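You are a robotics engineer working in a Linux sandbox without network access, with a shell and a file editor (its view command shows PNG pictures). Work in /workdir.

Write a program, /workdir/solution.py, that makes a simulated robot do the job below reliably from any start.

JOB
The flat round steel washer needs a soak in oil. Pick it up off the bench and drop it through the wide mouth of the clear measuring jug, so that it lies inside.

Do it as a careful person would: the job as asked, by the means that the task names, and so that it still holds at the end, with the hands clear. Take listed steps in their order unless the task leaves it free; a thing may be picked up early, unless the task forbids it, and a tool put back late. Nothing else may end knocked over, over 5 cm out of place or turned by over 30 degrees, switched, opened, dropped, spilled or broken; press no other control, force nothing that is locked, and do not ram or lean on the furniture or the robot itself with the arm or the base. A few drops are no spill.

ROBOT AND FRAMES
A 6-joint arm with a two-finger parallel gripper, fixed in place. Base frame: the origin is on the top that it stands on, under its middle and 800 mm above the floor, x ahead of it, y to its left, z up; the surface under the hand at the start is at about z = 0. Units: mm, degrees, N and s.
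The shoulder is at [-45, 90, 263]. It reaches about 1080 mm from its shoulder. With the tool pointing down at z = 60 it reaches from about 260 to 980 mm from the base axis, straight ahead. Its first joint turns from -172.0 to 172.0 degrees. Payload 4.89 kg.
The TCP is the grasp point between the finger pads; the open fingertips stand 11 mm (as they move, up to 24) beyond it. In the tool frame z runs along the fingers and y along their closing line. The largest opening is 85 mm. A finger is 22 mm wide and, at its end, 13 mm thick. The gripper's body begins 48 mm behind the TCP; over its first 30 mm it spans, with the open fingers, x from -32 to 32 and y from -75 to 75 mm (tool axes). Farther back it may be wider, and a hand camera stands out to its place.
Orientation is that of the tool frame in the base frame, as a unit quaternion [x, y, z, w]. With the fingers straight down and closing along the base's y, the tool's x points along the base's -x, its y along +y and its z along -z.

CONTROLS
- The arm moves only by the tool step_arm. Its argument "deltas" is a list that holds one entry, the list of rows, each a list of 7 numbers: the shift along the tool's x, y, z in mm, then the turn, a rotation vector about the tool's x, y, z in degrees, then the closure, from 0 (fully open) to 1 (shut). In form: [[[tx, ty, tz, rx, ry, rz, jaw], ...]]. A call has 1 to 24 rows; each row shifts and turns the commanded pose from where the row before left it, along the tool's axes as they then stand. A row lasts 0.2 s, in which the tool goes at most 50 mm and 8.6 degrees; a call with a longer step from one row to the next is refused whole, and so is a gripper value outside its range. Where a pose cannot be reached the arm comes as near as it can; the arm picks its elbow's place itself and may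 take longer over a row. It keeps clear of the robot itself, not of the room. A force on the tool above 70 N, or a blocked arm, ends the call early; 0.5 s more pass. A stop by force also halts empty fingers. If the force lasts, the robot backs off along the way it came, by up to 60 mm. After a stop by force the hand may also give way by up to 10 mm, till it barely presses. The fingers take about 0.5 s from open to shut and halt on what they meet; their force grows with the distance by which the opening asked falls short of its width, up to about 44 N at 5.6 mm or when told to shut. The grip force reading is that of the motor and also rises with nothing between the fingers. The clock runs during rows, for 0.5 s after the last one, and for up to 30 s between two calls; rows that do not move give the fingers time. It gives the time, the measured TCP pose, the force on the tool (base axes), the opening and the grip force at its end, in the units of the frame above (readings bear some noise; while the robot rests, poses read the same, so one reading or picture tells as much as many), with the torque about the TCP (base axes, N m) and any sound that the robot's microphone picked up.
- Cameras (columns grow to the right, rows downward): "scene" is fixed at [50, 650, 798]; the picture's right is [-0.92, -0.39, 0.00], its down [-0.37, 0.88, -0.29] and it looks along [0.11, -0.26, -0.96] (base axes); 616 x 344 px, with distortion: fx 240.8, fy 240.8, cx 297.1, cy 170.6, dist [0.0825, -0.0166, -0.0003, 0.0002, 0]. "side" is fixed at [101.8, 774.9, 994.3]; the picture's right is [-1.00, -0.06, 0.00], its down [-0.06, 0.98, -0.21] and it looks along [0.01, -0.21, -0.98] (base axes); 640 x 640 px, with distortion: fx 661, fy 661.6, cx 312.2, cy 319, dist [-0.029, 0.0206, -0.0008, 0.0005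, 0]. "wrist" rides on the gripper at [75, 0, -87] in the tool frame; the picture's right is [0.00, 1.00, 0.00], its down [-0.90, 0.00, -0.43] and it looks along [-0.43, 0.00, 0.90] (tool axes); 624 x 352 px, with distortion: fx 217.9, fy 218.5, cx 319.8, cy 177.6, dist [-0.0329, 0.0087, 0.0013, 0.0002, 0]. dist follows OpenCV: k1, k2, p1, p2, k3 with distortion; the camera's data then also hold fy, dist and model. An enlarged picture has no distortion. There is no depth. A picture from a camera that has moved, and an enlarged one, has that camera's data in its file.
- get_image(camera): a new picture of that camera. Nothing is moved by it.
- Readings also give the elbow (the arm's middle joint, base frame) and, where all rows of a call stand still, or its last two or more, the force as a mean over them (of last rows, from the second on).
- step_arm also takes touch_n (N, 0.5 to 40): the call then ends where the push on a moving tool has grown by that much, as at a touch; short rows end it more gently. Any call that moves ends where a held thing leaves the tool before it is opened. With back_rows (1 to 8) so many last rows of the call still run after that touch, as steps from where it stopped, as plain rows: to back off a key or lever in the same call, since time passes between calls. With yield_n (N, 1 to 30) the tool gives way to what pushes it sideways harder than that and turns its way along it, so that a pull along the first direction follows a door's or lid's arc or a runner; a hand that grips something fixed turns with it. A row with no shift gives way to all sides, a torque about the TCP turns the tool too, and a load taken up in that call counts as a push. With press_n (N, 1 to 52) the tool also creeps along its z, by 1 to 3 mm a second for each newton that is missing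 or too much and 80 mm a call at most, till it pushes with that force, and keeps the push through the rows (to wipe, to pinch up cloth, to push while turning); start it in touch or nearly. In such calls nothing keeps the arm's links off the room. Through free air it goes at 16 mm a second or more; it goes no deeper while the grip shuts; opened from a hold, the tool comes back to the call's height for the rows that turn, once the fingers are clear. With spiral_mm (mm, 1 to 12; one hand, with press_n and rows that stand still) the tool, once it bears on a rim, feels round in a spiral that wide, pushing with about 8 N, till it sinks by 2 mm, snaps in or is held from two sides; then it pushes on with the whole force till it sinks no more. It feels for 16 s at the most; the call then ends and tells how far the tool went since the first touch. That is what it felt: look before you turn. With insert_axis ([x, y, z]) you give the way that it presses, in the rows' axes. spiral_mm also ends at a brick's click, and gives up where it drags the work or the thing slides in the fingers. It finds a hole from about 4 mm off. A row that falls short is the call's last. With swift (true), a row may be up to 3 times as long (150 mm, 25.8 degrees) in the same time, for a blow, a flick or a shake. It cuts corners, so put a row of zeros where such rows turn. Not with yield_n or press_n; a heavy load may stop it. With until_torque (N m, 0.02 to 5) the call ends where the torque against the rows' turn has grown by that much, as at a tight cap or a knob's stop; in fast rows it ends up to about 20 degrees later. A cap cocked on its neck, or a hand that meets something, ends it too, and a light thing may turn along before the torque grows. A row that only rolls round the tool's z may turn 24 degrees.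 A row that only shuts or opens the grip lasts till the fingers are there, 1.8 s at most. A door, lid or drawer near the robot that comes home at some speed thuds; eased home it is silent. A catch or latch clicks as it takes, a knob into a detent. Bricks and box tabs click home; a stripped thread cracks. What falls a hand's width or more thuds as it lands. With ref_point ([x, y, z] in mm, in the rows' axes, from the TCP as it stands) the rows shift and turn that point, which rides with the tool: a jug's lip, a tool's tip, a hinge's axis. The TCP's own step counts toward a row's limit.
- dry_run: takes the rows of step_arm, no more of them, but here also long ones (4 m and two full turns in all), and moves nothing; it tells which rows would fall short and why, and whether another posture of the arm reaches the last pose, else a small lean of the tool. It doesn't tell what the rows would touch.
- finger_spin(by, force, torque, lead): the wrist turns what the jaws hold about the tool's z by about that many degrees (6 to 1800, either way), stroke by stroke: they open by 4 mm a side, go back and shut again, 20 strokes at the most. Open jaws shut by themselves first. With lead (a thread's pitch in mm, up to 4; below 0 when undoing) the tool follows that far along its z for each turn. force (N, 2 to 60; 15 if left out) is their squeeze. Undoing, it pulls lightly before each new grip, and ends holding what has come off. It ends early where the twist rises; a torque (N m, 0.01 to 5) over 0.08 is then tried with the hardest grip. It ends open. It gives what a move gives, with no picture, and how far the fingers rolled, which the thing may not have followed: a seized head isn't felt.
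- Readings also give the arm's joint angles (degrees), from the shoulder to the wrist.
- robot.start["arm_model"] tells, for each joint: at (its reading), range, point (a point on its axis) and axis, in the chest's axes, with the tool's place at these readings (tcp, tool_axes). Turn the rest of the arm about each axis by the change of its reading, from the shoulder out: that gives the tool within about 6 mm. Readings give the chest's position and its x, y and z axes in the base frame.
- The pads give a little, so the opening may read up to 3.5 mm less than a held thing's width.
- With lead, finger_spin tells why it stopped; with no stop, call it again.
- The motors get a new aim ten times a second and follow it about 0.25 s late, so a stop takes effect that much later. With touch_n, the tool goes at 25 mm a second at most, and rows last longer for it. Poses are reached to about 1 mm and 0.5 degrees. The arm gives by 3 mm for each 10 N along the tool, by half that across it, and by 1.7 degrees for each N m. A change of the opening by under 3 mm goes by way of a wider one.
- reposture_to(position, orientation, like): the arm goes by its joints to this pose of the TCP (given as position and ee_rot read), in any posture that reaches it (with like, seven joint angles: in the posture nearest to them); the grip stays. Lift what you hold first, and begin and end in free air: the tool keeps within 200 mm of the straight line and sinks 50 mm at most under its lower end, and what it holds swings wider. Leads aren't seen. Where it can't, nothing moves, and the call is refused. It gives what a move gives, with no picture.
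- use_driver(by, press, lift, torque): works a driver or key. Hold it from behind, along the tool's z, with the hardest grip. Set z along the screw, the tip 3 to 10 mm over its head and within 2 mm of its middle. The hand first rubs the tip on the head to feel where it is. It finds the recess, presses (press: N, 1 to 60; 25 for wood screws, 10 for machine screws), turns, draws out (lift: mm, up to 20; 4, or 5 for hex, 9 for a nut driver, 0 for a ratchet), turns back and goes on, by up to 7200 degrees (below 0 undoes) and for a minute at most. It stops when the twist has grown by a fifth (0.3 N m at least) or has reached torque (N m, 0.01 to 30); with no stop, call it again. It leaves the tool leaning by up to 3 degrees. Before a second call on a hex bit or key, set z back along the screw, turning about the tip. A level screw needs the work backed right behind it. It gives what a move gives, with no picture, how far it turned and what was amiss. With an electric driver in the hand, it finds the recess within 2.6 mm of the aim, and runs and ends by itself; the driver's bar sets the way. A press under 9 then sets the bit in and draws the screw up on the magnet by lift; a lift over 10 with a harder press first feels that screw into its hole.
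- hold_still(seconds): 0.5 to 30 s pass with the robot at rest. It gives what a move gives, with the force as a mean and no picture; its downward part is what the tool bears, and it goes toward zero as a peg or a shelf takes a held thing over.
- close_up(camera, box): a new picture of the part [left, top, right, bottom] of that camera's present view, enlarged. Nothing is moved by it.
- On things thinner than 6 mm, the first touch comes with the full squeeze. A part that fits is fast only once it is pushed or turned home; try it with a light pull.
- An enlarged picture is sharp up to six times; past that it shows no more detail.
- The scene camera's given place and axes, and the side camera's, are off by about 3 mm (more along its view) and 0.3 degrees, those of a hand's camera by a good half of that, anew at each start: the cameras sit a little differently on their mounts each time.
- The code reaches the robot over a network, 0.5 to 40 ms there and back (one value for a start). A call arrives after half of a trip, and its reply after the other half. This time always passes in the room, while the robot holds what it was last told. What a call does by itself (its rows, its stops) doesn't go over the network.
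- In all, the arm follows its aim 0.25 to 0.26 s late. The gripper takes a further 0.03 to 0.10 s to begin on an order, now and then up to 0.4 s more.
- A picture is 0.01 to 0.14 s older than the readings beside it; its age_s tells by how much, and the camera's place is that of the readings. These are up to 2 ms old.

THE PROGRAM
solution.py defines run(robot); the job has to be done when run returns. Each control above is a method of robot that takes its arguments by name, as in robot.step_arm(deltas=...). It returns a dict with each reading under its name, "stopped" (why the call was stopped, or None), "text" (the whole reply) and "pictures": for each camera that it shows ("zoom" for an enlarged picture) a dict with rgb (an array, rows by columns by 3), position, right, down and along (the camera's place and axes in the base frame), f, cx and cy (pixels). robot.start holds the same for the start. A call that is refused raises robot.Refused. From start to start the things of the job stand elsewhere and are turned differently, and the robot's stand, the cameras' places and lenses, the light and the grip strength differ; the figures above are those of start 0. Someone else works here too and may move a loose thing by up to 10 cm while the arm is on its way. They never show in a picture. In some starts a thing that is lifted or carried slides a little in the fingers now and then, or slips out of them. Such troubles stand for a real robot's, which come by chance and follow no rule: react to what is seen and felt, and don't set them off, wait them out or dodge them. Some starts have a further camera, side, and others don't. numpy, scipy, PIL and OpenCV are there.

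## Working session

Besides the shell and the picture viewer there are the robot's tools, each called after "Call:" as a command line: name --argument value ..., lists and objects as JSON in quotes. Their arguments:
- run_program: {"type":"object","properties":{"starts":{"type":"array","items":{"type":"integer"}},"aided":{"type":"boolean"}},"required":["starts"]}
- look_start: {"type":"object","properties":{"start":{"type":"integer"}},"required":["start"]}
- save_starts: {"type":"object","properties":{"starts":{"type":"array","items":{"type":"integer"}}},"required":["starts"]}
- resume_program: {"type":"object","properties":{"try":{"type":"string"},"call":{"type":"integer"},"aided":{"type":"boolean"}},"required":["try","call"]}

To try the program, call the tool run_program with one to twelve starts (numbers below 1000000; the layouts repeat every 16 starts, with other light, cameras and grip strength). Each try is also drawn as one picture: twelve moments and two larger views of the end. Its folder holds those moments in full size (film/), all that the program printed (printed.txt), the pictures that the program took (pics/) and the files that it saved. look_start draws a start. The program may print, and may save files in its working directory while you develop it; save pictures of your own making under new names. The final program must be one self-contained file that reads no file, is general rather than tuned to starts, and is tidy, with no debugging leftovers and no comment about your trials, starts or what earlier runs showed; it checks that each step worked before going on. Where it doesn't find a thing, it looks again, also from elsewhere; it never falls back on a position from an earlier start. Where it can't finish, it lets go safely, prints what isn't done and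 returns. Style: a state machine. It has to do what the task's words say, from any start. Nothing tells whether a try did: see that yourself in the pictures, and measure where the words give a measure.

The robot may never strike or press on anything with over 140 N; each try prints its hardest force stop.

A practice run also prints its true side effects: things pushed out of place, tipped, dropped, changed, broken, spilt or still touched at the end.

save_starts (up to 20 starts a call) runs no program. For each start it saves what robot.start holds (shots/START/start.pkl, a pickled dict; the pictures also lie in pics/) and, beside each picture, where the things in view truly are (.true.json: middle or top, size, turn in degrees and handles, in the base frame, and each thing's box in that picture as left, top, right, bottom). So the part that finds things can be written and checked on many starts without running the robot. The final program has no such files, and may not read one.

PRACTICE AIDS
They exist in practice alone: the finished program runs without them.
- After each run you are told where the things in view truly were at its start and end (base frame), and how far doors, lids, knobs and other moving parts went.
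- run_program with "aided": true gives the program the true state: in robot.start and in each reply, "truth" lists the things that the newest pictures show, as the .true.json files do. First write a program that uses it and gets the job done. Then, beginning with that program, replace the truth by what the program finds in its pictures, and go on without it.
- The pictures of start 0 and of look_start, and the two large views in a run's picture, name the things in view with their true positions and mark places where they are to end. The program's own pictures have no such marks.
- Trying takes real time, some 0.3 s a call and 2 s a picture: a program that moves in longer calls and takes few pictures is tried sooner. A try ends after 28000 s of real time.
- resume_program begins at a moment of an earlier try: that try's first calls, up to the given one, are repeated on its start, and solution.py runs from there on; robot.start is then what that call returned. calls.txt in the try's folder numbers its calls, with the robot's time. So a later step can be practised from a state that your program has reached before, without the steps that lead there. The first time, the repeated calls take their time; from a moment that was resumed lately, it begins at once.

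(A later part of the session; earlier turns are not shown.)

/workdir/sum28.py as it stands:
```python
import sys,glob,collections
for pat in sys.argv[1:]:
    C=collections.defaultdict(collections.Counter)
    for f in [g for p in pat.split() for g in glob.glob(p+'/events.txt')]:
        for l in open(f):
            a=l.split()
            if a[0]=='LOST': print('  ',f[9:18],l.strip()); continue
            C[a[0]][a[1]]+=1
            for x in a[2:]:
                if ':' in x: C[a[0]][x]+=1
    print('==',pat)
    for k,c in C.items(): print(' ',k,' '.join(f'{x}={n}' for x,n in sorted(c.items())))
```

Call:
run_program --starts '[108,44,12,110,14,106]' --aided true

```text
start 108: the program ran to its end; ended at 38 s after 31 calls; force stops 0; side effects: none; picture: runs/049_start108/film.png
truly, at the start (base frame, mm): washer middle [230.0, 317.0, 1.0], turned -64.0 degrees; measuring jug middle [682.0, 366.0, 73.0], turned -140.0 degrees; lid thumb screw middle [579.0, 276.0, 69.0], turned -139.0 degrees; lid thumb screw middle [457.0, 169.0, 69.0], turned -139.0 degrees; module lid middle [555.0, 180.0, 70.0], turned -139.0 degrees; lid thumb screw middle [653.0, 191.0, 69.0], turned -139.0 degrees; lid thumb screw middle [531.0, 85.0, 69.0], turned -139.0 degrees
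truly, at the end (base frame, mm): washer middle [209.0, 228.0, 1.0], turned -70.0 degrees; measuring jug middle [682.0, 366.0, 73.0], turned -140.0 degrees; lid thumb screw middle [457.0, 169.0, 69.0], turned -139.0 degrees; bolt middle [320.0, 387.0, 9.0], turned -135.0 degrees; module lid middle [555.0, 180.0, 70.0], turned -139.0 degrees; lid thumb screw middle [531.0, 85.0, 69.0], turned -139.0 degrees; lid thumb screw middle [579.0, 276.0, 69.0], turned -139.0 degrees; electronic module middle [547.0, 189.0, 30.0], turned -139.0 degrees; red nest clamp middle [269.0, -169.0, 222.0], turned to 95.0 degrees (shut -2.0, open 95.0); contact pins middle [382.0, -57.0, 16.0], slid to -0.0 (shut 0.0, open 2.0); left bench drawer middle [403.0, 304.0, -125.0], slid to 0.0 (shut 0.0, open 360.0)
truly, parts that move: left bench drawer slides from 0 (shut) to 360 (open) mm: 0 at the start, 0 to 0 on the way, 0 at the end; contact pins slides from 0 (shut) to 2 (open) mm: -0 at the start, -0 to -0 on the way, -0 at the end; red nest clamp turns from -2 (shut) to 95 (open) degrees: 95 at the start, 95 to 95 on the way, 95 at the end

start 44: the program ran to its end; ended at 1080 s after 1032 calls; force stops 3, the hardest at 70 N; side effects: none; picture: runs/049_start44/film.png
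truly, at the start (base frame, mm): washer middle [230.0, 317.0, 1.0], turned -64.0 degrees; measuring jug middle [682.0, 366.0, 73.0], turned -140.0 degrees
truly, at the end (base frame, mm): 
truly, parts that move: left bench drawer slides from 0 (shut) to 360 (open) mm: 0 at the start, 0 to 0 on the way, 0 at the end; contact pins slides from 0 (shut) to 2 (open) mm: -0 at the start, -0 to -0 on the way, -0 at the end

start 12: the program ran to its end; ended at 1626 s after 1251 calls; force stops 7, the hardest at 70 N; side effects: none; picture: runs/049_start12/film.png
truly, at the start (base frame, mm): washer middle [230.0, 317.0, 1.0], turned -64.0 degrees; measuring jug middle [682.0, 366.0, 73.0], turned -140.0 degrees; lid thumb screw middle [457.0, 169.0, 69.0], turned -139.0 degrees; lid thumb screw middle [531.0, 85.0, 69.0], turned -139.0 degrees; module lid middle [555.0, 180.0, 70.0], turned -139.0 degrees; red nest clamp middle [269.0, -169.0, 222.0], turned to 95.0 degrees (shut -2.0, open 95.0); lid thumb screw middle [579.0, 276.0, 69.0], turned -139.0 degrees; electronic module middle [547.0, 189.0, 30.0], turned -139.0 degrees; lid thumb screw middle [653.0, 191.0, 69.0], turned -139.0 degrees
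truly, at the end (base frame, mm): washer middle [229.0, 319.0, 1.0], turned -63.0 degrees; measuring jug middle [682.0, 366.0, 73.0], turned -140.0 degrees; bolt middle [320.0, 387.0, 9.0], turned -135.0 degrees; left bench drawer middle [403.0, 304.0, -125.0], slid to 0.0 (shut 0.0, open 360.0); lid thumb screw middle [457.0, 169.0, 69.0], turned -139.0 degrees; electronic module middle [547.0, 189.0, 30.0], turned -139.0 degrees; lid thumb screw middle [579.0, 276.0, 69.0], turned -139.0 degrees; module lid middle [555.0, 180.0, 70.0], turned -139.0 degrees; lid thumb screw middle [531.0, 85.0, 69.0], turned -139.0 degrees; lid thumb screw middle [653.0, 191.0, 69.0], turned -139.0 degrees
truly, parts that move: red nest clamp turns from -2 (shut) to 95 (open) degrees: 95 at the start, 95 to 95 on the way, 95 at the end; left bench drawer slides from 0 (shut) to 360 (open) mm: 0 at the start, 0 to 0 on the way, 0 at the end; contact pins slides from 0 (shut) to 2 (open) mm: -0 at the start, -0 to -0 on the way, -0 at the end

start 110: the program ran to its end; ended at 1728 s after 1249 calls; force stops 0; side effects: none; picture: runs/049_start110/film.png
truly, at the start (base frame, mm): washer middle [17.0, 536.0, 1.0], turned -84.0 degrees; measuring jug middle [151.0, 895.0, 73.0], turned -134.0 degrees; bolt middle [-134.0, 500.0, 9.0], turned -90.0 degrees
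truly, at the end (base frame, mm): washer middle [20.0, 537.0, 1.0], turned -71.0 degrees; measuring jug middle [151.0, 895.0, 73.0], turned -134.0 degrees; lid thumb screw middle [165.0, 605.0, 69.0], turned -94.0 degrees; bolt middle [-134.0, 500.0, 9.0], turned -90.0 degrees; lid thumb screw middle [154.0, 443.0, 69.0], turned -94.0 degrees; electronic module middle [203.0, 521.0, 30.0], turned -94.0 degrees; module lid middle [215.0, 520.0, 70.0], turned -94.0 degrees; left bench drawer middle [20.0, 500.0, -125.0], slid to 0.0 (shut 0.0, open 360.0); lid thumb screw middle [277.0, 597.0, 69.0], turned -94.0 degrees; lid thumb screw middle [265.0, 435.0, 69.0], turned -94.0 degrees; ink pad middle [460.0, 435.0, 8.0], turned -90.0 degrees
truly, parts that move: left bench drawer slides from 0 (shut) to 360 (open) mm: 0 at the start, 0 to 0 on the way, 0 at the end

start 14: the program ran to its end; ended at 1731 s after 1239 calls; force stops 0; side effects: none; picture: runs/049_start14/film.png
truly, at the start (base frame, mm): washer middle [17.0, 536.0, 1.0], turned -84.0 degrees; measuring jug middle [151.0, 895.0, 73.0], turned -134.0 degrees; lid thumb screw middle [165.0, 605.0, 69.0], turned -94.0 degrees; lid thumb screw middle [154.0, 443.0, 69.0], turned -94.0 degrees; module lid middle [215.0, 520.0, 70.0], turned -94.0 degrees; bolt middle [-134.0, 500.0, 9.0], turned -90.0 degrees; lid thumb screw middle [277.0, 597.0, 69.0], turned -94.0 degrees
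truly, at the end (base frame, mm): washer middle [21.0, 534.0, 1.0], turned -86.0 degrees; measuring jug middle [151.0, 895.0, 73.0], turned -134.0 degrees; lid thumb screw middle [165.0, 605.0, 69.0], turned -94.0 degrees; lid thumb screw middle [154.0, 443.0, 69.0], turned -94.0 degrees; bolt middle [-134.0, 500.0, 9.0], turned -90.0 degrees; electronic module middle [203.0, 521.0, 30.0], turned -94.0 degrees; module lid middle [215.0, 520.0, 70.0], turned -94.0 degrees; lid thumb screw middle [277.0, 597.0, 69.0], turned -94.0 degrees; lid thumb screw middle [265.0, 435.0, 69.0], turned -94.0 degrees; ink pad middle [460.0, 435.0, 8.0], turned -90.0 degrees
truly, parts that move: left bench drawer slides from 0 (shut) to 360 (open) mm: 0 at the start, 0 to 0 on the way, 0 at the end

start 106: the program ran to its end; ended at 1730 s after 1240 calls; force stops 6, the hardest at 299 N; side effects: none; picture: runs/049_start106/film.png
truly, at the start (base frame, mm): washer middle [-1.0, 431.0, 1.0], turned -114.0 degrees; measuring jug middle [143.0, 914.0, 73.0], turned 135.0 degrees; bolt middle [-48.0, 500.0, 9.0], turned -90.0 degrees; lid thumb screw middle [165.0, 605.0, 69.0], turned -94.0 degrees; lid thumb screw middle [154.0, 443.0, 69.0], turned -94.0 degrees; module lid middle [215.0, 520.0, 70.0], turned -94.0 degrees
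truly, at the end (base frame, mm): washer middle [-3.0, 430.0, 1.0], turned -121.0 degrees; measuring jug middle [143.0, 914.0, 73.0], turned 135.0 degrees; bolt middle [-48.0, 500.0, 9.0], turned -90.0 degrees; lid thumb screw middle [154.0, 443.0, 69.0], turned -94.0 degrees; electronic module middle [203.0, 521.0, 30.0], turned -94.0 degrees; module lid middle [215.0, 520.0, 70.0], turned -94.0 degrees; lid thumb screw middle [165.0, 605.0, 69.0], turned -94.0 degrees; lid thumb screw middle [265.0, 435.0, 69.0], turned -94.0 degrees; lid thumb screw middle [277.0, 597.0, 69.0], turned -94.0 degrees; contact pins middle [260.0, 230.0, 16.0], slid to -0.0 (shut 0.0, open 2.0); ink pad middle [460.0, 435.0, 8.0], turned -90.0 degrees
truly, parts that move: left bench drawer slides from 0 (shut) to 360 (open) mm: 0 at the start, 0 to 0 on the way, 0 at the end; contact pins slides from 0 (shut) to 2 (open) mm: -0 at the start, -0 to -0 on the way, -0 at the end; red nest clamp turns from -2 (shut) to 95 (open) degrees: 95 at the start, 95 to 95 on the way, 95 at the end
```

```bash
cd /workdir && python3 sum28.py 'runs/049_start108 runs/049_start44 runs/049_start12' 'runs/049_start110 runs/049_start14 runs/049_start106'; grep -h -E ":F" runs/049_*/events.txt; grep -h -B1 LOST runs/049_*/events.txt
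```

```text
   start108/ LOST ([209.0, 228.0, 1.0], 0)
   start44/e LOST ([227.0, 313.0, 12.0], 90)
   start44/e LOST None
   start44/e LOST None
   start44/e LOST None
   start44/e LOST None
   start44/e LOST None
   start44/e LOST None
   start44/e LOST None
   start44/e LOST None
   start44/e LOST None
   start44/e LOST None
   start44/e LOST None
   start44/e LOST None
   start44/e LOST None
   start44/e LOST None
   start44/e LOST None
   start44/e LOST None
   start44/e LOST None
   start44/e LOST None
   start44/e LOST None
   start44/e LOST None
   start44/e LOST None
   start44/e LOST None
   start44/e LOST None
   start44/e LOST None
   start44/e LOST None
   start44/e LOST None
   start44/e LOST None
   start44/e LOST None
   start44/e LOST None
   start44/e LOST None
   start44/e LOST None
   start44/e LOST None
   start44/e LOST None
   start44/e LOST None
   start44/e LOST None
   start44/e LOST None
   start44/e LOST None
   start44/e LOST None
   start44/e LOST None
   start44/e LOST None
   start44/e LOST None
   start44/e LOST None
   start44/e LOST None
   start44/e LOST None
   start44/e LOST None
   start44/e LOST None
   start44/e LOST None
   start44/e LOST None
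   start44/e LOST None
   start44/e LOST None
   start44/e LOST None
   start44/e LOST None
== runs/049_start108 runs/049_start44 runs/049_start12
  old LIFTLOSS=2 NOHOLD=1 OK=34 again:left=1 s:F70=1 s:left=2
  h20 OK=37
  h35 NOHOLD=1 OK=36 s:F70=1 s:left=2
  h60 LIFTLOSS=2 NOHOLD=2 OK=33 again:F70=2 s:F70=6 s:left=5
   start106/ LOST ([2.0, 436.0, 12.0], 90)
== runs/049_start110 runs/049_start14 runs/049_start106
  old LIFTLOSS=6 NOHOLD=4 OK=64 again:left=1 s:F299=1 s:left=12
  h20 LIFTLOSS=2 NOHOLD=1 OK=72 again:left=1 s:F70=2 s:left=7
  h35 LIFTLOSS=3 NOHOLD=7 OK=65 again:left=2 s:F194=1 s:F70=1 s:left=9
  h60 LIFTLOSS=1 NOHOLD=2 OK=72 s:F70=1 s:left=13
old NOHOLD s:F299 (z23.6/w29.0) end z25.8 w21.3
h20 OK z24.0/w27.3 s:F70 (z24.1/w25.0) again:left (z24.3/w23.6) end z24.3 w23.6
h35 NOHOLD z23.8/w26.6 s:F70 (z24.0/w23.9) again:left (z26.7/w20.1) end z26.7 w20.1
h60 NOHOLD z23.8/w26.9 s:F70 (z24.1/w21.0) end z24.1 w21.0
h35 LIFTLOSS z24.2/w25.8 s:F194 (z26.6/w24.4) end z26.6 w24.4
h20 LIFTLOSS z23.7/w26.8 s:F70 (z23.9/w24.0) end z24.0 w23.2
h60 OK z24.4/w26.4 s:F70 (z24.2/w24.2) again:F70 (z24.2/w23.7) end z24.2 w23.7
h60 NOHOLD z23.8/w26.0 s:F70 (z26.5/w20.9) end z26.5 w20.9
h60 OK z23.7/w26.9 s:F70 (z23.9/w23.5) end z23.9 w23.5
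h60 OK z23.8/w27.1 s:F70 (z24.1/w23.7) end z24.1 w23.7
old OK s:F70 (z23.1/w36.3) again:left (z24.2/w23.7) end z24.2 w23.7
h35 NOHOLD z23.8/w26.6 s:F70 (z26.0/w21.3) end z26.0 w21.3
h60 OK z23.9/w26.7 s:F70 (z24.1/w23.7) again:F70 (z24.3/w23.7) end z24.3 w23.7
h60 LIFTLOSS z24.0/w26.0 s:F70 (z24.0/w23.6) end z24.2 w23.1
h60 NOHOLD z23.8/w26.9 s:F70 (z24.1/w21.0) end z24.1 w21.0
LOST ([2.0, 436.0, 12.0], 90)
--
old NOHOLD end z24.1 w20.1
LOST ([209.0, 228.0, 1.0], 0)
--
h60 NOHOLD z23.9/w26.4 end z24.0 w20.3
LOST ([227.0, 313.0, 12.0], 90)
--
h60 OK z23.7/w27.1 end z24.0 w23.9
LOST None
LOST None
LOST None
LOST None
LOST None
LOST None
LOST None
LOST None
LOST None
LOST None
LOST None
LOST None
LOST None
LOST None
LOST None
LOST None
LOST None
LOST None
LOST None
LOST None
LOST None
LOST None
LOST None
LOST None
LOST None
LOST None
LOST None
LOST None
LOST None
LOST None
LOST None
LOST None
LOST None
LOST None
LOST None
LOST None
LOST None
LOST None
LOST None
LOST None
LOST None
LOST None
LOST None
LOST None
LOST None
LOST None
LOST None
LOST None
LOST None
LOST None
LOST None
LOST None
```

```bash
cd /workdir && ls && cat main.py
```

```text
brief.py
det.py
devlog.py
exp1.py
exp10.py
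exp11.py
exp12.py
exp13.py
exp14.py
exp15.py
exp16.py
exp17.py
exp18.py
exp19.py
exp2.py
exp20.py
exp21.py
exp22.py
exp23.py
exp24.py
exp25.py
exp26.py
exp27.py
exp28.py
exp29.py
exp3.py
exp4.py
exp5.py
exp6.py
exp7.py
exp8.py
exp9.py
expbase.py
geo.py
hd.py
m2.py
main.py
main_v1.py
main_v2.py
main_v3.py
main_v4.py
main_v5.py
main_v6.py
mont.py
noside.py
pics
res27.py
runs
scatter.py
shots
showplan.py
showplan2.py
solution.py
stand.py
start0
sum17.py
sum18.py
sum28.py
t1.py
t10.py
t11.py
t12.py
t13.py
t14.py
t15.py
t16.py
t17.py
t2.py
t3.py
t4.py
t5.py
t6.py
t7.py
t8.py
t9.py
torture.py
v
"""Pick the steel washer off the bench and drop it into the jug of oil.

Lengths are in mm and angles in degrees, in the robot's base frame. A pose is
[x, y, z, yaw, lean x, lean y]: the TCP, the hand's turn about its own axis,
and the way and the angle by which the hand leans from upright.
"""
from collections import namedtuple

import cv2
import numpy as np
from scipy import ndimage, sparse, spatial
from scipy.spatial.transform import Rotation

# A thing is known by a round mark: the washer by its bright face, the clear
# jug by the yellow disc of its oil. The mark is sought at height z, in steps
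# of "grain", and is taken if its likeness is over "sure" once so many
# "hidden" twelfths of it are left out.
Mark = namedtuple("Mark", "radius hole margin z shade grain hidden sure")
WASHER = Mark(12.0, 6.3, 5.0, 2.5, "bright", 1.5, 4, 0.72)
OIL = Mark(47.0, 0.0, 16.0, 9.0, "yellow", 4.0, 0, 0.70)

# The jug's sizes.
FOOT_R, RIM_R, RIM_Z = 48.0, 60.0, 145.0
HANDLE_R, HANDLE_Z = 92.0, 135.0
# Balls that cover the jug's spout and handle: distance from its axis towards
# the handle, height, and radius.
JUG_PARTS = np.array([[-60, 135, 13], [75, HANDLE_Z, 12]]
                     + [[HANDLE_R, z, 12] for z in range(40, 140, 15)], float)

# The hand: its openings, and its sizes from the TCP.
WIDE, ROOMY, READY, LOOSE, SQUEEZE = 85.0, 46.0, 36.0, 32.0, 20.5
TIP, FINGER_HALF, WRIST = 24.0, 11.0, 250.0
# Balls that cover it: x, y, z in the tool frame, and radius.
HAND = np.array(
    [[x, side * y, z, r] for side in (-1, 1) for x, y, z, r in (
        (0, 22, 13, 11), (0, 28, -8, 14), (-8, 36, -32, 13), (8, 36, -32, 13),
        (-19, 0, -60, 14), (19, 0, -60, 14), (-16, 36, -60, 16),
        (16, 36, -60, 16), (0, 16, -105, 38), (0, 0, -150, 45),
        (-36, 14, -88, 17), (-36, 14, -116, 17), (55, 12, -95, 22),
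        (82, 12, -90, 22))], float)

# How near to the base and how far from it the wrist can go, by the TCP's height.
REACH_Z = (60, 185, 260, 420)
REACH_IN = (355, 360, 390, 430)
REACH_OUT = (912, 898, 875, 808)

# Heights of the TCP.
SWEEP_Z, LOOK_Z, OVER_RIM_Z, RELEASE_Z = 420.0, 260.0, 186.0, 140.0
HIGH_CARRY_Z, LOW_CARRY_Z = 125.0, 59.0

# Kinds of grip, from the plainest: the hand's lean, and how far off the
# washer's middle the fingers may stand.
SLIGHT, STEEP = 16.0, 30.0
GRIP_KINDS = ((0.0, [0]), (0.0, [-6, 6]), (SLIGHT, [0]), (STEEP, [0]))

# Laying flat a washer that stands on its rim: the length of the stroke, and
# by how much it is off square to the washer's face at each attempt.
BRUSH_LENGTH = 32.0
BRUSH_TWISTS = (0, 30, -30, 55, -55)

AIMS = (1.5, 3.5, -0.5)  # past the washer's seen middle; the next after a miss
PULL_LENGTH = 80.0       # how far a hemmed-in washer is slid into the open
LIFT_DISTANCE = 145.0    # from the jug's axis, where the washer is raised
BOUNCES = (45, 85, 125)  # how far it may jump if it slips there
GUARD_N = 4.0            # the touch that halts a careful move
PRESS_N = 3.5            # the push that keeps the fingertips on the bench
MAX_TRIES = 25


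# ---------------------------------------------------------------- geometry

def length(vectors):
    return np.linalg.norm(vectors, axis=-1)


def bearing(point):
    return np.degrees(np.arctan2(point[1], point[0]))


def heading(angle):
    return np.array([np.cos(np.radians(angle)), np.sin(np.radians(angle))])


def at_height(points, z):
    points = np.asarray(points, float)[..., :2]
    return np.concatenate([points, np.full(points.shape[:-1] + (1,), z)], -1)


def grid(centre, span, cell):
    steps = np.arange(-span, span + cell / 2, cell)
    return np.dstack(np.meshgrid(centre[0] + steps, centre[1] + steps))


def shortfall(value, wanted):
    """By which fraction a value stays under what is wanted."""
    return np.maximum(0.0, 1.0 - value / wanted)


def tilt(lean):
    return Rotation.from_rotvec([-lean[1], lean[0], 0.0], degrees=True)


def turn_of(pose):
    upright = Rotation.from_euler("yz", [180.0, pose[3]], degrees=True)
    return tilt(pose[4:]) * upright


def shifted(pose, shift):
    return np.concatenate([pose[:3] + shift, pose[3:]])


def drawn_back(pose, z):
    """The pose drawn back along the fingers, up to a height."""
    up = turn_of(pose).apply([0, 0, -1])
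    return shifted(pose, up * (z - pose[2]) / up[2])


def overreach(pose):
    """How much too far out the wrist is for the arm; below 0 if too far in."""
    wrist = length((pose[:3] + turn_of(pose).apply([0, 0, -WRIST]))[:2])
    near, far = (np.interp(pose[2], REACH_Z, limit) for limit in (REACH_IN, REACH_OUT))
    return wrist - np.clip(wrist, near, far)


def within_reach(pose):
    return shifted(pose, at_height(-overreach(pose) * heading(bearing(pose)), 0.0))


def above(point, z, yaw=None):
    """A pose over a point, upright unless the arm needs a lean to get there."""
    out = bearing(point)
    pose = np.array([*point[:2], z, out if yaw is None else yaw, 0.0, 0.0])
    lean = np.clip(np.degrees(overreach(pose) / WRIST), -SLIGHT, SLIGHT)
    pose[4:] = -lean * heading(out)
    return within_reach(pose)


def grip_pose(washer, yaw, lean, aim):
    """Fingertips on the bench beside the washer. The hand leans towards its
    camera, and then pinches with the lower corners of its fingers."""
    pose = np.array([0.0, 0.0, 0.0, yaw, *(-lean * heading(yaw))])
    corner = [FINGER_HALF if lean else 0.0, 0.0, TIP]
    spot = washer + aim * heading(yaw)
    return shifted(pose, at_height(spot, 0.0) - turn_of(pose).apply(corner))


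def hand_balls(pose):
    return pose[:3] + turn_of(pose).apply(HAND[:, :3])


def jug_gap(pose, jug, handle):
    """The least distance between the hand and the jug."""
    balls = hand_balls(pose)
    wall = np.interp(balls[:, 2], [0.0, RIM_Z], [FOOT_R, RIM_R])
    beside = length(balls[:, :2] - jug) - wall
    over = balls[:, 2] - RIM_Z
    gaps = np.where(over > 0, np.hypot(np.maximum(beside, 0), over), beside)
    parts = np.column_stack([jug + JUG_PARTS[:, :1] * handle, JUG_PARTS[:, 1]])
    to_parts = spatial.distance.cdist(balls, parts) - JUG_PARTS[:, 2]
    return np.min(np.minimum(gaps, to_parts.min(axis=1)) - HAND[:, 3])


# ------------------------------------------------------------------ vision

def project(picture, points):
    """Columns, rows and depths of points; unseen ones land far outside."""
    rays = points - np.asarray(picture["position"])
    depth = np.maximum(rays @ picture["along"], 1.0)
    x, y = rays @ picture["right"] / depth, rays @ picture["down"] / depth
    r2 = x * x + y * y
    dist = picture.get("dist")
    k1, k2, p1, p2, k3 = np.zeros(5) if dist is None else dist
    radial = 1 + r2 * (k1 + r2 * (k2 + r2 * k3))
    u = x * radial + 2 * p1 * x * y + p2 * (r2 + 2 * x * x)
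    v = y * radial + 2 * p2 * x * y + p1 * (r2 + 2 * y * y)
    u = picture["cx"] + picture["f"] * u
    v = picture["cy"] + picture.get("fy", picture["f"]) * v
    return np.where(r2 < 3.6, u, -1e4), np.where(r2 < 3.6, v, -1e4), depth


def top_view(picture, points):
    """The picture's colours at a grid of points, and which points it shows."""
    u, v, depth = project(picture, points)
    rgb = picture["rgb"].astype(np.float32)
    seen = (u >= 0) & (u < rgb.shape[1]) & (v >= 0) & (v < rgb.shape[0])
    pixel = np.median(depth[seen] if seen.any() else depth) / picture["f"]
    cell = length(points[0, 1] - points[0, 0])
    if cell > 1.5 * pixel:
        rgb = cv2.GaussianBlur(rgb, (0, 0), 0.4 * cell / pixel)
    view = cv2.remap(rgb, u.astype(np.float32), v.astype(np.float32),
                     cv2.INTER_LINEAR, borderMode=cv2.BORDER_REPLICATE)
    return view.astype(float), seen


def correlation(values, shape, window):
    """How well the values round each cell follow a shape within a window.
    What is too faint to tell from noise counts for little."""
    window = window / window.sum()
    shape = shape - np.sum(shape * window)
    shape /= np.sqrt(np.sum(shape * shape * window))
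    spread = cv2.filter2D(values ** 2, -1, window) - cv2.filter2D(values, -1, window) ** 2
    return cv2.filter2D(values, -1, shape * window) / np.sqrt(np.abs(spread) + 0.03 ** 2)


def find_marks(picture, mark, centre, span, cell, hidden=0):
    """Places within a span of the centre that look like the mark but for
    some hidden twelfths, as (likeness, place), best first."""
    extent = mark.radius + mark.margin
    places = grid(centre, span + extent, cell)
    view, seen = top_view(picture, at_height(places, mark.z))
    if not seen.any():
        return []
    if mark.shade == "bright":
        shade = np.log(view.mean(axis=2) + 10)
    else:
        shade = np.log((view[..., :2].mean(axis=2) + 10) / (view[..., 2] + 10))
        shade = np.maximum(shade, np.median(shade[seen]) - 0.05)

    n = int(extent / cell)
    y, x = cell * np.mgrid[-n:n + 1, -n:n + 1]
    r = np.hypot(x, y)
    shape = 1 + np.tanh((mark.radius - r) / cell)
    if mark.hole:
        shape *= 1 + np.tanh((r - mark.hole) / cell)
    windows = [(r <= extent) * 1.0]
    if hidden:
        windows = [windows[0] * (x * dx + y * dy > 0.92 * r) * (r > 2) / (r + 0.1)
                   for dx, dy in heading(np.arange(0, 360, 30)).T]
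    parts = [correlation(shade, shape, window) for window in windows]
    likeness = np.sort(parts, axis=0)[hidden:].mean(axis=0)
    shown = ndimage.uniform_filter(seen * 1.0, int(2 * mark.radius / cell))
    likeness[(shown < 0.95) | (length(places - centre) > span)] = 0
    peaks = (likeness == ndimage.maximum_filter(likeness, n)) & (likeness > 0.45)
    found = zip(likeness[peaks], places[peaks])
    return sorted(found, key=lambda hit: -hit[0])


def find_glint(pictures, bench, centre, span, cell=2.0):
    """The place and the lengthwise bearing of a lone glint on the bare bench:
    so the washer looks from above when it stands on its rim."""
    places = grid(centre, span, cell)
    details = []
    for picture in pictures:
        view, seen = top_view(picture, at_height(places, WASHER.radius + 2))
        shade = np.log(view.mean(axis=2) + 10)
        details.append(seen * (shade - cv2.GaussianBlur(shade, (0, 0), 5 / cell)) ** 2)
    detail = np.mean(details, axis=0)
    r = length(grid([0, 0], 30, cell))
    inside, around = (np.sqrt(np.abs(cv2.filter2D(detail, -1, window / window.sum())))
                      for window in (np.exp(-(r / 8) ** 2), 1.0 * (19 < r) * (r < 30)))
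    bare = bench.room(at_height(places, 0.0).reshape(-1, 3)) > 10
    score = (inside / (around + 0.02)).ravel() * bare
    if score.max() < 3.5:
        return None, None
    place = places.reshape(-1, 2)[np.argmax(score)]
    near = length(places - place) < WASHER.radius + 3
    _, axes = np.linalg.eigh(np.cov(places[near].T, aweights=detail[near] ** 0.5))
    return place, bearing(axes[:, -1])


def find_handle(picture, jug):
    """The way in which the jug's handle points: from above it is a bar that
    stands out from the rim."""
    ways = heading(np.arange(360)).T
    radii = np.arange(RIM_R + 8, HANDLE_R + 1, 1.5)
    view, _ = top_view(picture, at_height(jug + radii[:, None] * ways[:, None], HANDLE_Z))
    shade = view.mean(axis=2)
    bars = (ndimage.white_tophat(shade, (19, 1), mode="wrap")
            + ndimage.black_tophat(shade, (19, 1), mode="wrap") / 2)
    bars = ndimage.uniform_filter1d(bars, 13, axis=0, mode="wrap")
    return ways[np.argmax(np.percentile(bars, 20, axis=1))]


class Bench:
    """What is known to be free: all that lies between a camera and a patch
    of bare bench that it saw."""

    def __init__(self):
        self.views = []

    def add(self, picture, things):
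        """Takes in a picture. The bench is the smooth patch that surrounds
        the things, which are given as (mark, place)."""
        blurred = cv2.GaussianBlur(picture["rgb"].astype(np.float32), (0, 0), 1)
        shade = np.log(blurred + 25)
        slope = np.hypot(cv2.Sobel(shade, -1, 1, 0), cv2.Sobel(shade, -1, 0, 1))
        edges = (slope.max(axis=2) > 0.14).astype(np.uint8)
        _, blots, boxes, _ = cv2.connectedComponentsWithStats(edges)
        speck = 8 + 3 * WASHER.radius * picture["f"] / picture["position"][2]
        smooth = (edges == 0) | (boxes[:, 2:4].max(axis=1) < speck)[blots]
        patches, _ = ndimage.label(ndimage.binary_opening(smooth, iterations=3))

        around = [place + size * mark.radius * heading(angle)
                  for mark, place in things for size in (1.6, 2.0, 2.5)
                  for angle in range(0, 360, 10)]
        u, v, _ = project(picture, at_height(around, 0.0))
        votes = ndimage.map_coordinates(patches, [v, u], order=0)
        if votes.any():
            bench = patches == np.bincount(votes[votes > 0]).argmax()
            inside = ndimage.distance_transform_edt(np.pad(bench, 1))[1:-1, 1:-1]
            outside = ndimage.distance_transform_edt(~bench)
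            self.views.append((picture, inside - outside))

    def room(self, points):
        """The free distance round each point; below 0 if it may be taken."""
        best = np.full(len(points), -20.0)
        for picture, pixels in self.views:
            u, v, depth = project(picture, points)
            free = ndimage.map_coordinates(pixels, [v, u], order=1, cval=-1e3)
            best = np.maximum(best, free * depth / picture["f"])
        return best

    def route(self, washer, jug, handle, cell=10.0):
        """A way to a spot beside the jug, over bench where a washer that
        slips can be picked up again."""
        low, high = np.minimum(washer, jug) - 220, np.maximum(washer, jug) + 220
        axes = np.meshgrid(*(np.arange(a, b, cell) for a, b in zip(low, high)))
        spots = np.vstack([washer, np.dstack(axes).reshape(-1, 2)])
        distance = length(spots - jug)
        risk = (1 + 12 * shortfall(self.room(at_height(spots, 0.0)), 80) ** 2
                + 60 * shortfall(distance, LIFT_DISTANCE - cell)
                + 40 * shortfall(length(spots - jug - HANDLE_R * handle), 85)
                + 0.2 * np.abs(length(spots) - np.clip(length(spots), 410, 860)))
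        a, b = spatial.cKDTree(spots).query_pairs(2.3 * cell, output_type="ndarray").T
        effort = (length(spots[a] - spots[b]) + 0.1) * (risk[a] + risk[b]) / 2
        graph = sparse.csr_matrix((effort, (a, b)), shape=(len(spots),) * 2)
        cost, previous = sparse.csgraph.dijkstra(
< truncated lines 407-464 >
...gth(legs[:, 4:])
        times = np.cumsum([0, *np.maximum(length(legs[:, :3]) / step, turning / 8)])
        ticks = np.linspace(0, times[-1], int(times[-1]) + 2)
        way = np.column_stack([np.interp(ticks, times, part) for part in poses.T])
        rows = []
        for here, there in zip(way, way[1:]):
            back = turn_of(here).inv()
            turn = (back * turn_of(there)).as_rotvec(degrees=True)
            rows.append([*back.apply(there[:3] - here[:3]), *turn, self.opening])
        return self.send(rows, **guard) and length(self.pose[:3] - way[-1, :3]) < 10

    def feel(self, *poses, step=5.0):
        """Moves slowly, and halts at a light touch."""
        return self.move(*poses, step=step, touch_n=GUARD_N)

    def set_opening(self, opening):
        self.opening = opening
        self.send([[0, 0, 0, 0, 0, 0, opening]])

    def pinch(self):
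        """Shuts slowly with the fingertips kept on the bench, or they would
        ride up over a thin thing."""
        gaps = (33.0, 31.5, 30.0, *np.linspace(28, SQUEEZE, 12))
        rows = [[0, 0, 0, 0, 0, 0, gap] for gap in gaps]
        self.opening = SQUEEZE
        if not self.send(rows, press_n=PRESS_N):
            self.send(rows[-8:], press_n=PRESS_N)

    def rise(self):
        """Draws the hand back until it is clear of all that stands nearby."""
        if self.pose[2] < OVER_RIM_Z - 5:
            self.move(drawn_back(self.pose, OVER_RIM_Z), step=20.0)

    def travel(self, pose, opening=WIDE):
        """Takes the empty hand to a pose: up, across and down."""
        self.rise()
        self.opening = opening
        here = self.pose
        if abs(pose[2] - here[2]) > 10:
            lower = pose if pose[2] < here[2] else here
            self.move(above(lower, max(pose[2], here[2]), lower[3]))
        way = np.linspace(self.pose, pose, 8)[1:-1]
        return self.move(*map(within_reach, way), pose)


# --------------------------------------------------------------------- job

class Job:
    """The state machine: each state is a method that returns the next."""

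    def __init__(self, robot):
        self.robot = robot
        self.arm = Arm(robot)
        self.bench = Bench()
        self.cameras = sorted(robot.start["pictures"], reverse=True)
        self.home = bearing(robot.start["position"])
        self.jug = self.handle = self.washer = self.route = self.grip = None
        self.edge = None   # the bearing of a standing washer's rim
        self.blocked = []  # grips that met something at the washer's place
        self.tries = self.misses = self.topples = 0
        self.problem = None

    def run(self):
        state = self.search
        while state:
            try:
                state = state()
            except self.robot.Refused as refusal:
                state = None if self.problem else self.fail(f"refused: {refusal}")
        if self.problem:
            print(f"Not done: the washer is not known to be in the jug ({self.problem}).")
        else:
            print("Done: the washer lies in the jug.")

    def fail(self, problem):
        self.problem = problem
        return self.finish

    def picture(self, camera="wrist"):
        return self.robot.get_image(camera=camera)["pictures"][camera]

    def spot(self, mark, picture, centre, span, camera="wrist"):
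        """The place of a mark in a fresh picture, borne out by a close-up."""
        rows, columns = picture["rgb"].shape[:2]
        for _, place in find_marks(picture, mark, centre, span, mark.grain)[:3]:
            u, v, depth = project(picture, at_height(place, mark.z))
            size = (mark.radius + 3 * mark.margin) * picture["f"] / depth
            half = min(max(size / rows, 1 / 10), 1 / 2) * np.array([columns, rows])
            middle = np.clip([u, v], half, [columns, rows] - half)
            box = [int(edge) for edge in (*(middle - half), *(middle + half))]
            zoom = self.robot.close_up(camera=camera, box=box)["pictures"]["zoom"]
            hits = find_marks(zoom, mark, place, mark.radius, mark.grain / 3, mark.hidden)
            if hits and hits[0][0] > mark.sure:
                return hits[0][1]
        return None

    def map_bench(self, picture):
        self.bench.add(picture, [(OIL, self.jug), (WASHER, self.washer)])

    def search(self):
        """Looks with every camera, from one outlook after another, for
        whichever of the two things is missing."""
        outlooks = [None]
        for angle in (0, 30, 60, -30, -60):
            upright = above(600 * heading(self.home + angle), SWEEP_Z)
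            leaning = np.array([*upright[:4], *(-20 * heading(upright[3]))])
            outlooks += [upright, leaning]
        for outlook in outlooks:
            if outlook is not None:
                self.arm.travel(outlook)
            for camera in self.cameras:
                picture = self.picture(camera)
                centre = 300 * heading(self.home)
                if self.jug is None:
                    self.jug = self.spot(OIL, picture, centre, 850, camera)
                if self.washer is None:
                    self.washer = self.spot(WASHER, picture, centre, 850, camera)
                if self.jug is not None and self.washer is not None:
                    return self.view_jug
        return self.fail("jug not found" if self.jug is None else "washer not found")

    def view_jug(self):
        """Measures the jug from above, and sees the bench on the way to it."""
        self.tries += 1
        if self.tries > MAX_TRIES:
            return self.fail("too many tries")
        self.arm.travel(above(self.jug, LOOK_Z))
        picture, expected = self.picture(), self.jug
        self.jug = self.spot(OIL, picture, expected, 150)
        if self.jug is None:
            return self.search
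        if length(self.jug - expected) > 35:
            return self.view_jug
        self.handle = find_handle(picture, self.jug)
        self.map_bench(picture)
        if length(self.washer - self.jug) > 220:
            self.arm.travel(above((self.washer + self.jug) / 2, LOOK_Z))
            self.map_bench(self.picture())
        return self.view_washer

    def view_washer(self):
        """Looks down where the washer should be; from other sides too, as
        something may hide it. The job is done if it lies in the jug."""
        pictures = []
        for twist in (0, 120, -120):
            yaw = bearing(self.washer) + twist
            self.arm.travel(above(self.washer, LOOK_Z, yaw))
            picture = self.picture()
            pictures.append(picture)
            washer = self.spot(WASHER, picture, self.washer, 250)
            if washer is not None:
                break
            self.map_bench(picture)
        else:
            self.washer, self.edge = find_glint(pictures, self.bench, self.washer, 250)
            return self.search if self.washer is None else self.topple
        moved = length(washer - self.washer)
        self.washer = washer
        jug = self.spot(OIL, picture, self.jug, 130)
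        if jug is not None and length(washer - jug) < FOOT_R - WASHER.hole:
            return self.finish
        if jug is not None and length(jug - self.jug) > 12:
            self.jug = jug
            return self.view_jug
        self.map_bench(picture)
        if moved > 15:
            self.blocked = []
        if moved > 50:
            self.arm.travel(above(washer, LOOK_Z))
            self.map_bench(self.picture())
        return self.plan

    def topple(self):
        """Lays flat a washer that stands on its rim: the open fingers come
        down round it, and one of them brushes it over towards open bench."""
        if self.topples == len(BRUSH_TWISTS):
            self.washer = None
            return self.search
        out = bearing(self.washer)
        yaw = out + (self.edge - out + 90) % 180 - 90 + BRUSH_TWISTS[self.topples]
        self.topples += 1
        self.route, self.blocked = self.washer[None], []
        start = above(self.washer, TIP + WASHER.radius, yaw)
        ends = [shifted(start, at_height(BRUSH_LENGTH * heading(yaw + side), 0.0))
                for side in (-90, 90)]
        costs = [self.grip_cost(pose, 0.0) for pose in ends]
        if self.grip_cost(start, 0.0) + min(costs) == np.inf:
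            return self.topple
        self.arm.travel(drawn_back(start, OVER_RIM_Z), ROOMY)
        if self.arm.feel(start):
            self.arm.feel(ends[np.argmin(costs)], step=3.0)
        return self.view_washer

    def plan(self):
        """Chooses the route, and the plainest grip that has room; after one
        that met something, a grip of the next kind."""
        self.tries += 1
        if self.tries > MAX_TRIES:
            return self.fail("too many tries")
        self.route = self.bench.route(self.washer, self.jug, self.handle)
        yaws = bearing(self.washer) + np.arange(-150, 151, 10)
        aim = AIMS[self.misses % len(AIMS)]
        first = len(self.blocked) % len(GRIP_KINDS)
        for lean, offsets in GRIP_KINDS[first:] + GRIP_KINDS[:first]:
            grips = [grip_pose(self.washer, yaw, lean, aim + offset)
                     for yaw in yaws for offset in offsets]
            costs = [self.grip_cost(grip, lean) for grip in grips]
            if min(costs) < np.inf:
                self.grip = grips[np.argmin(costs)]
                return self.reach
        return self.fail("no room for the hand at the washer")

    def grip_cost(self, grip, lean):
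        """How cramped a grip is; endless if the jug or the arm's reach rules
        it out, or if it has met something before."""
        route = first_part(self.route, PULL_LENGTH) if lean else self.route
        way = [drawn_back(grip, z) for z in (60, 120)]
        way += [shifted(grip, at_height(spot - self.washer, 0.0)) for spot in route]
        gap = min(jug_gap(pose, self.jug, self.handle) for pose in way)
        if (gap < (-10 if lean == STEEP else 6)
                or any(overreach(pose) for pose in way)
                or abs(grip[3] - bearing(route[-1] if lean else self.jug)) > 150
                or lean == STEEP and grip[4:] @ (self.washer - self.jug) < 0
                or any(length(grip[:2] - other[:2]) < 4
                       and length(grip[3:] - other[3:]) < 12 for other in self.blocked)):
            return np.inf
        balls = hand_balls(grip)
        room = self.bench.room(balls) - HAND[:, 3]
        weight = np.interp(balls[:, 2], [60, 110, RIM_Z + 20], [1.0, 0.15, 0.0])
        twist = abs(grip[3] - bearing(self.washer)) / 180
        return weight @ shortfall(room, 20) ** 2 + 6 * shortfall(gap, 45) ** 2 + twist

    def reach(self):
        """Lowers the open fingers round the washer until they feel the bench."""
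        arm = self.arm
        arm.travel(drawn_back(self.grip, OVER_RIM_Z), READY)
        if arm.feel(drawn_back(self.grip, 60)):
            washer = self.spot(WASHER, self.picture(), self.washer, 120)
            if washer is not None:
                shift, self.washer = washer - self.washer, washer
                if length(shift) > 10:
                    self.blocked = []
                    return self.view_washer
                self.grip = shifted(self.grip, at_height(shift, 0.0))
            if arm.feel(shifted(self.grip, [0, 0, 8])):
                arm.move(shifted(self.grip, [0, 0, -10]), step=1.5, touch_n=3.0)
        if arm.pose[2] > self.grip[2] + 5:
            self.blocked.append(self.grip)
            return self.view_washer
        return self.grasp

    def grasp(self):
        """Pinches the washer's rim; the opening tells whether it is held."""
        self.arm.pinch()
        if not self.arm.holding:
            self.misses += 1
            return self.recover
        return self.pull if self.grip[4:].any() else self.carry

    def pull(self):
        """Slides a hemmed-in washer to where an upright hand can take it."""
        start = self.arm.pose
        route = first_part(self.route, PULL_LENGTH)
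        self.arm.move(shifted(start, [0, 0, 4]))
        self.arm.feel(*(shifted(start, at_height(spot - route[0], 4)) for spot in route))
        if self.arm.holding:
            self.washer = self.washer + self.arm.pose[:2] - start[:2]
            self.blocked = []
        else:
            self.misses += 1
        self.arm.set_opening(READY)
        return self.view_washer

    def carry(self):
        """Takes the washer to the jug's side, low if the way is free, so that
        it stays near if it slips, and raises it there."""
        arm, yaw = self.arm, self.grip[3]
        room = self.bench.room(at_height(self.route, LOW_CARRY_Z - TIP))
        free = room.min() > min(room[0], 40) - 8
        route = self.route
        for z in (LOW_CARRY_Z, HIGH_CARRY_Z) if free else (HIGH_CARRY_Z,):
            arm.move(above(arm.pose, z, yaw), step=8.0)
            if not arm.holding:
                return self.recover
            route = route[np.argmin(length(route - arm.pose[:2])):]
            if arm.feel(*(above(spot, z, yaw) for spot in route)):
                break
            if not arm.holding:
                return self.recover
        arm.move(above(arm.pose, OVER_RIM_Z, yaw), step=10.0)
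        return self.drop if arm.holding else self.recover

    def drop(self):
        """Crosses to the jug's mouth, checks that it is there, and lets the
        washer go just inside."""
        arm, yaw = self.arm, self.grip[3]
        beside = arm.pose
        for _ in range(3):
            arm.feel(above(self.jug, OVER_RIM_Z, yaw))
            if not arm.holding:
                return self.recover
            jug = self.spot(OIL, self.picture(), self.jug, 130)
            if jug is None:
                break
            self.jug = jug
            if length(arm.pose[:2] - jug) < 15:
                arm.feel(above(jug, RELEASE_Z, yaw))
                arm.set_opening(LOOSE)
                self.washer = jug
                return self.view_washer
        arm.feel(beside)
        self.put_down()
        self.washer, self.jug = arm.pose[:2], None
        return self.search

    def recover(self):
        """The fingers are empty: the washer should be about under them."""
        self.arm.set_opening(READY)
        if length(self.arm.pose[:2] - self.grip[:2]) > 15:
            self.washer, self.blocked = self.arm.pose[:2], []
        return self.view_washer

    def put_down(self):
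        """Sets a held washer down gently, and draws the open hand back."""
        if self.arm.holding:
            pose = self.arm.pose
            self.arm.feel(shifted(pose, [0, 0, TIP + 2 - pose[2]]))
        self.arm.set_opening(READY)
        self.arm.rise()

    def finish(self):
        """Leaves the hand empty and clear of everything."""
        if self.arm.opening == SQUEEZE:
            self.put_down()
        pose = self.arm.pose
        self.arm.travel(above(pose, max(pose[2], LOOK_Z + 40), pose[3]))


def run(robot):
    Job(robot).run()
```

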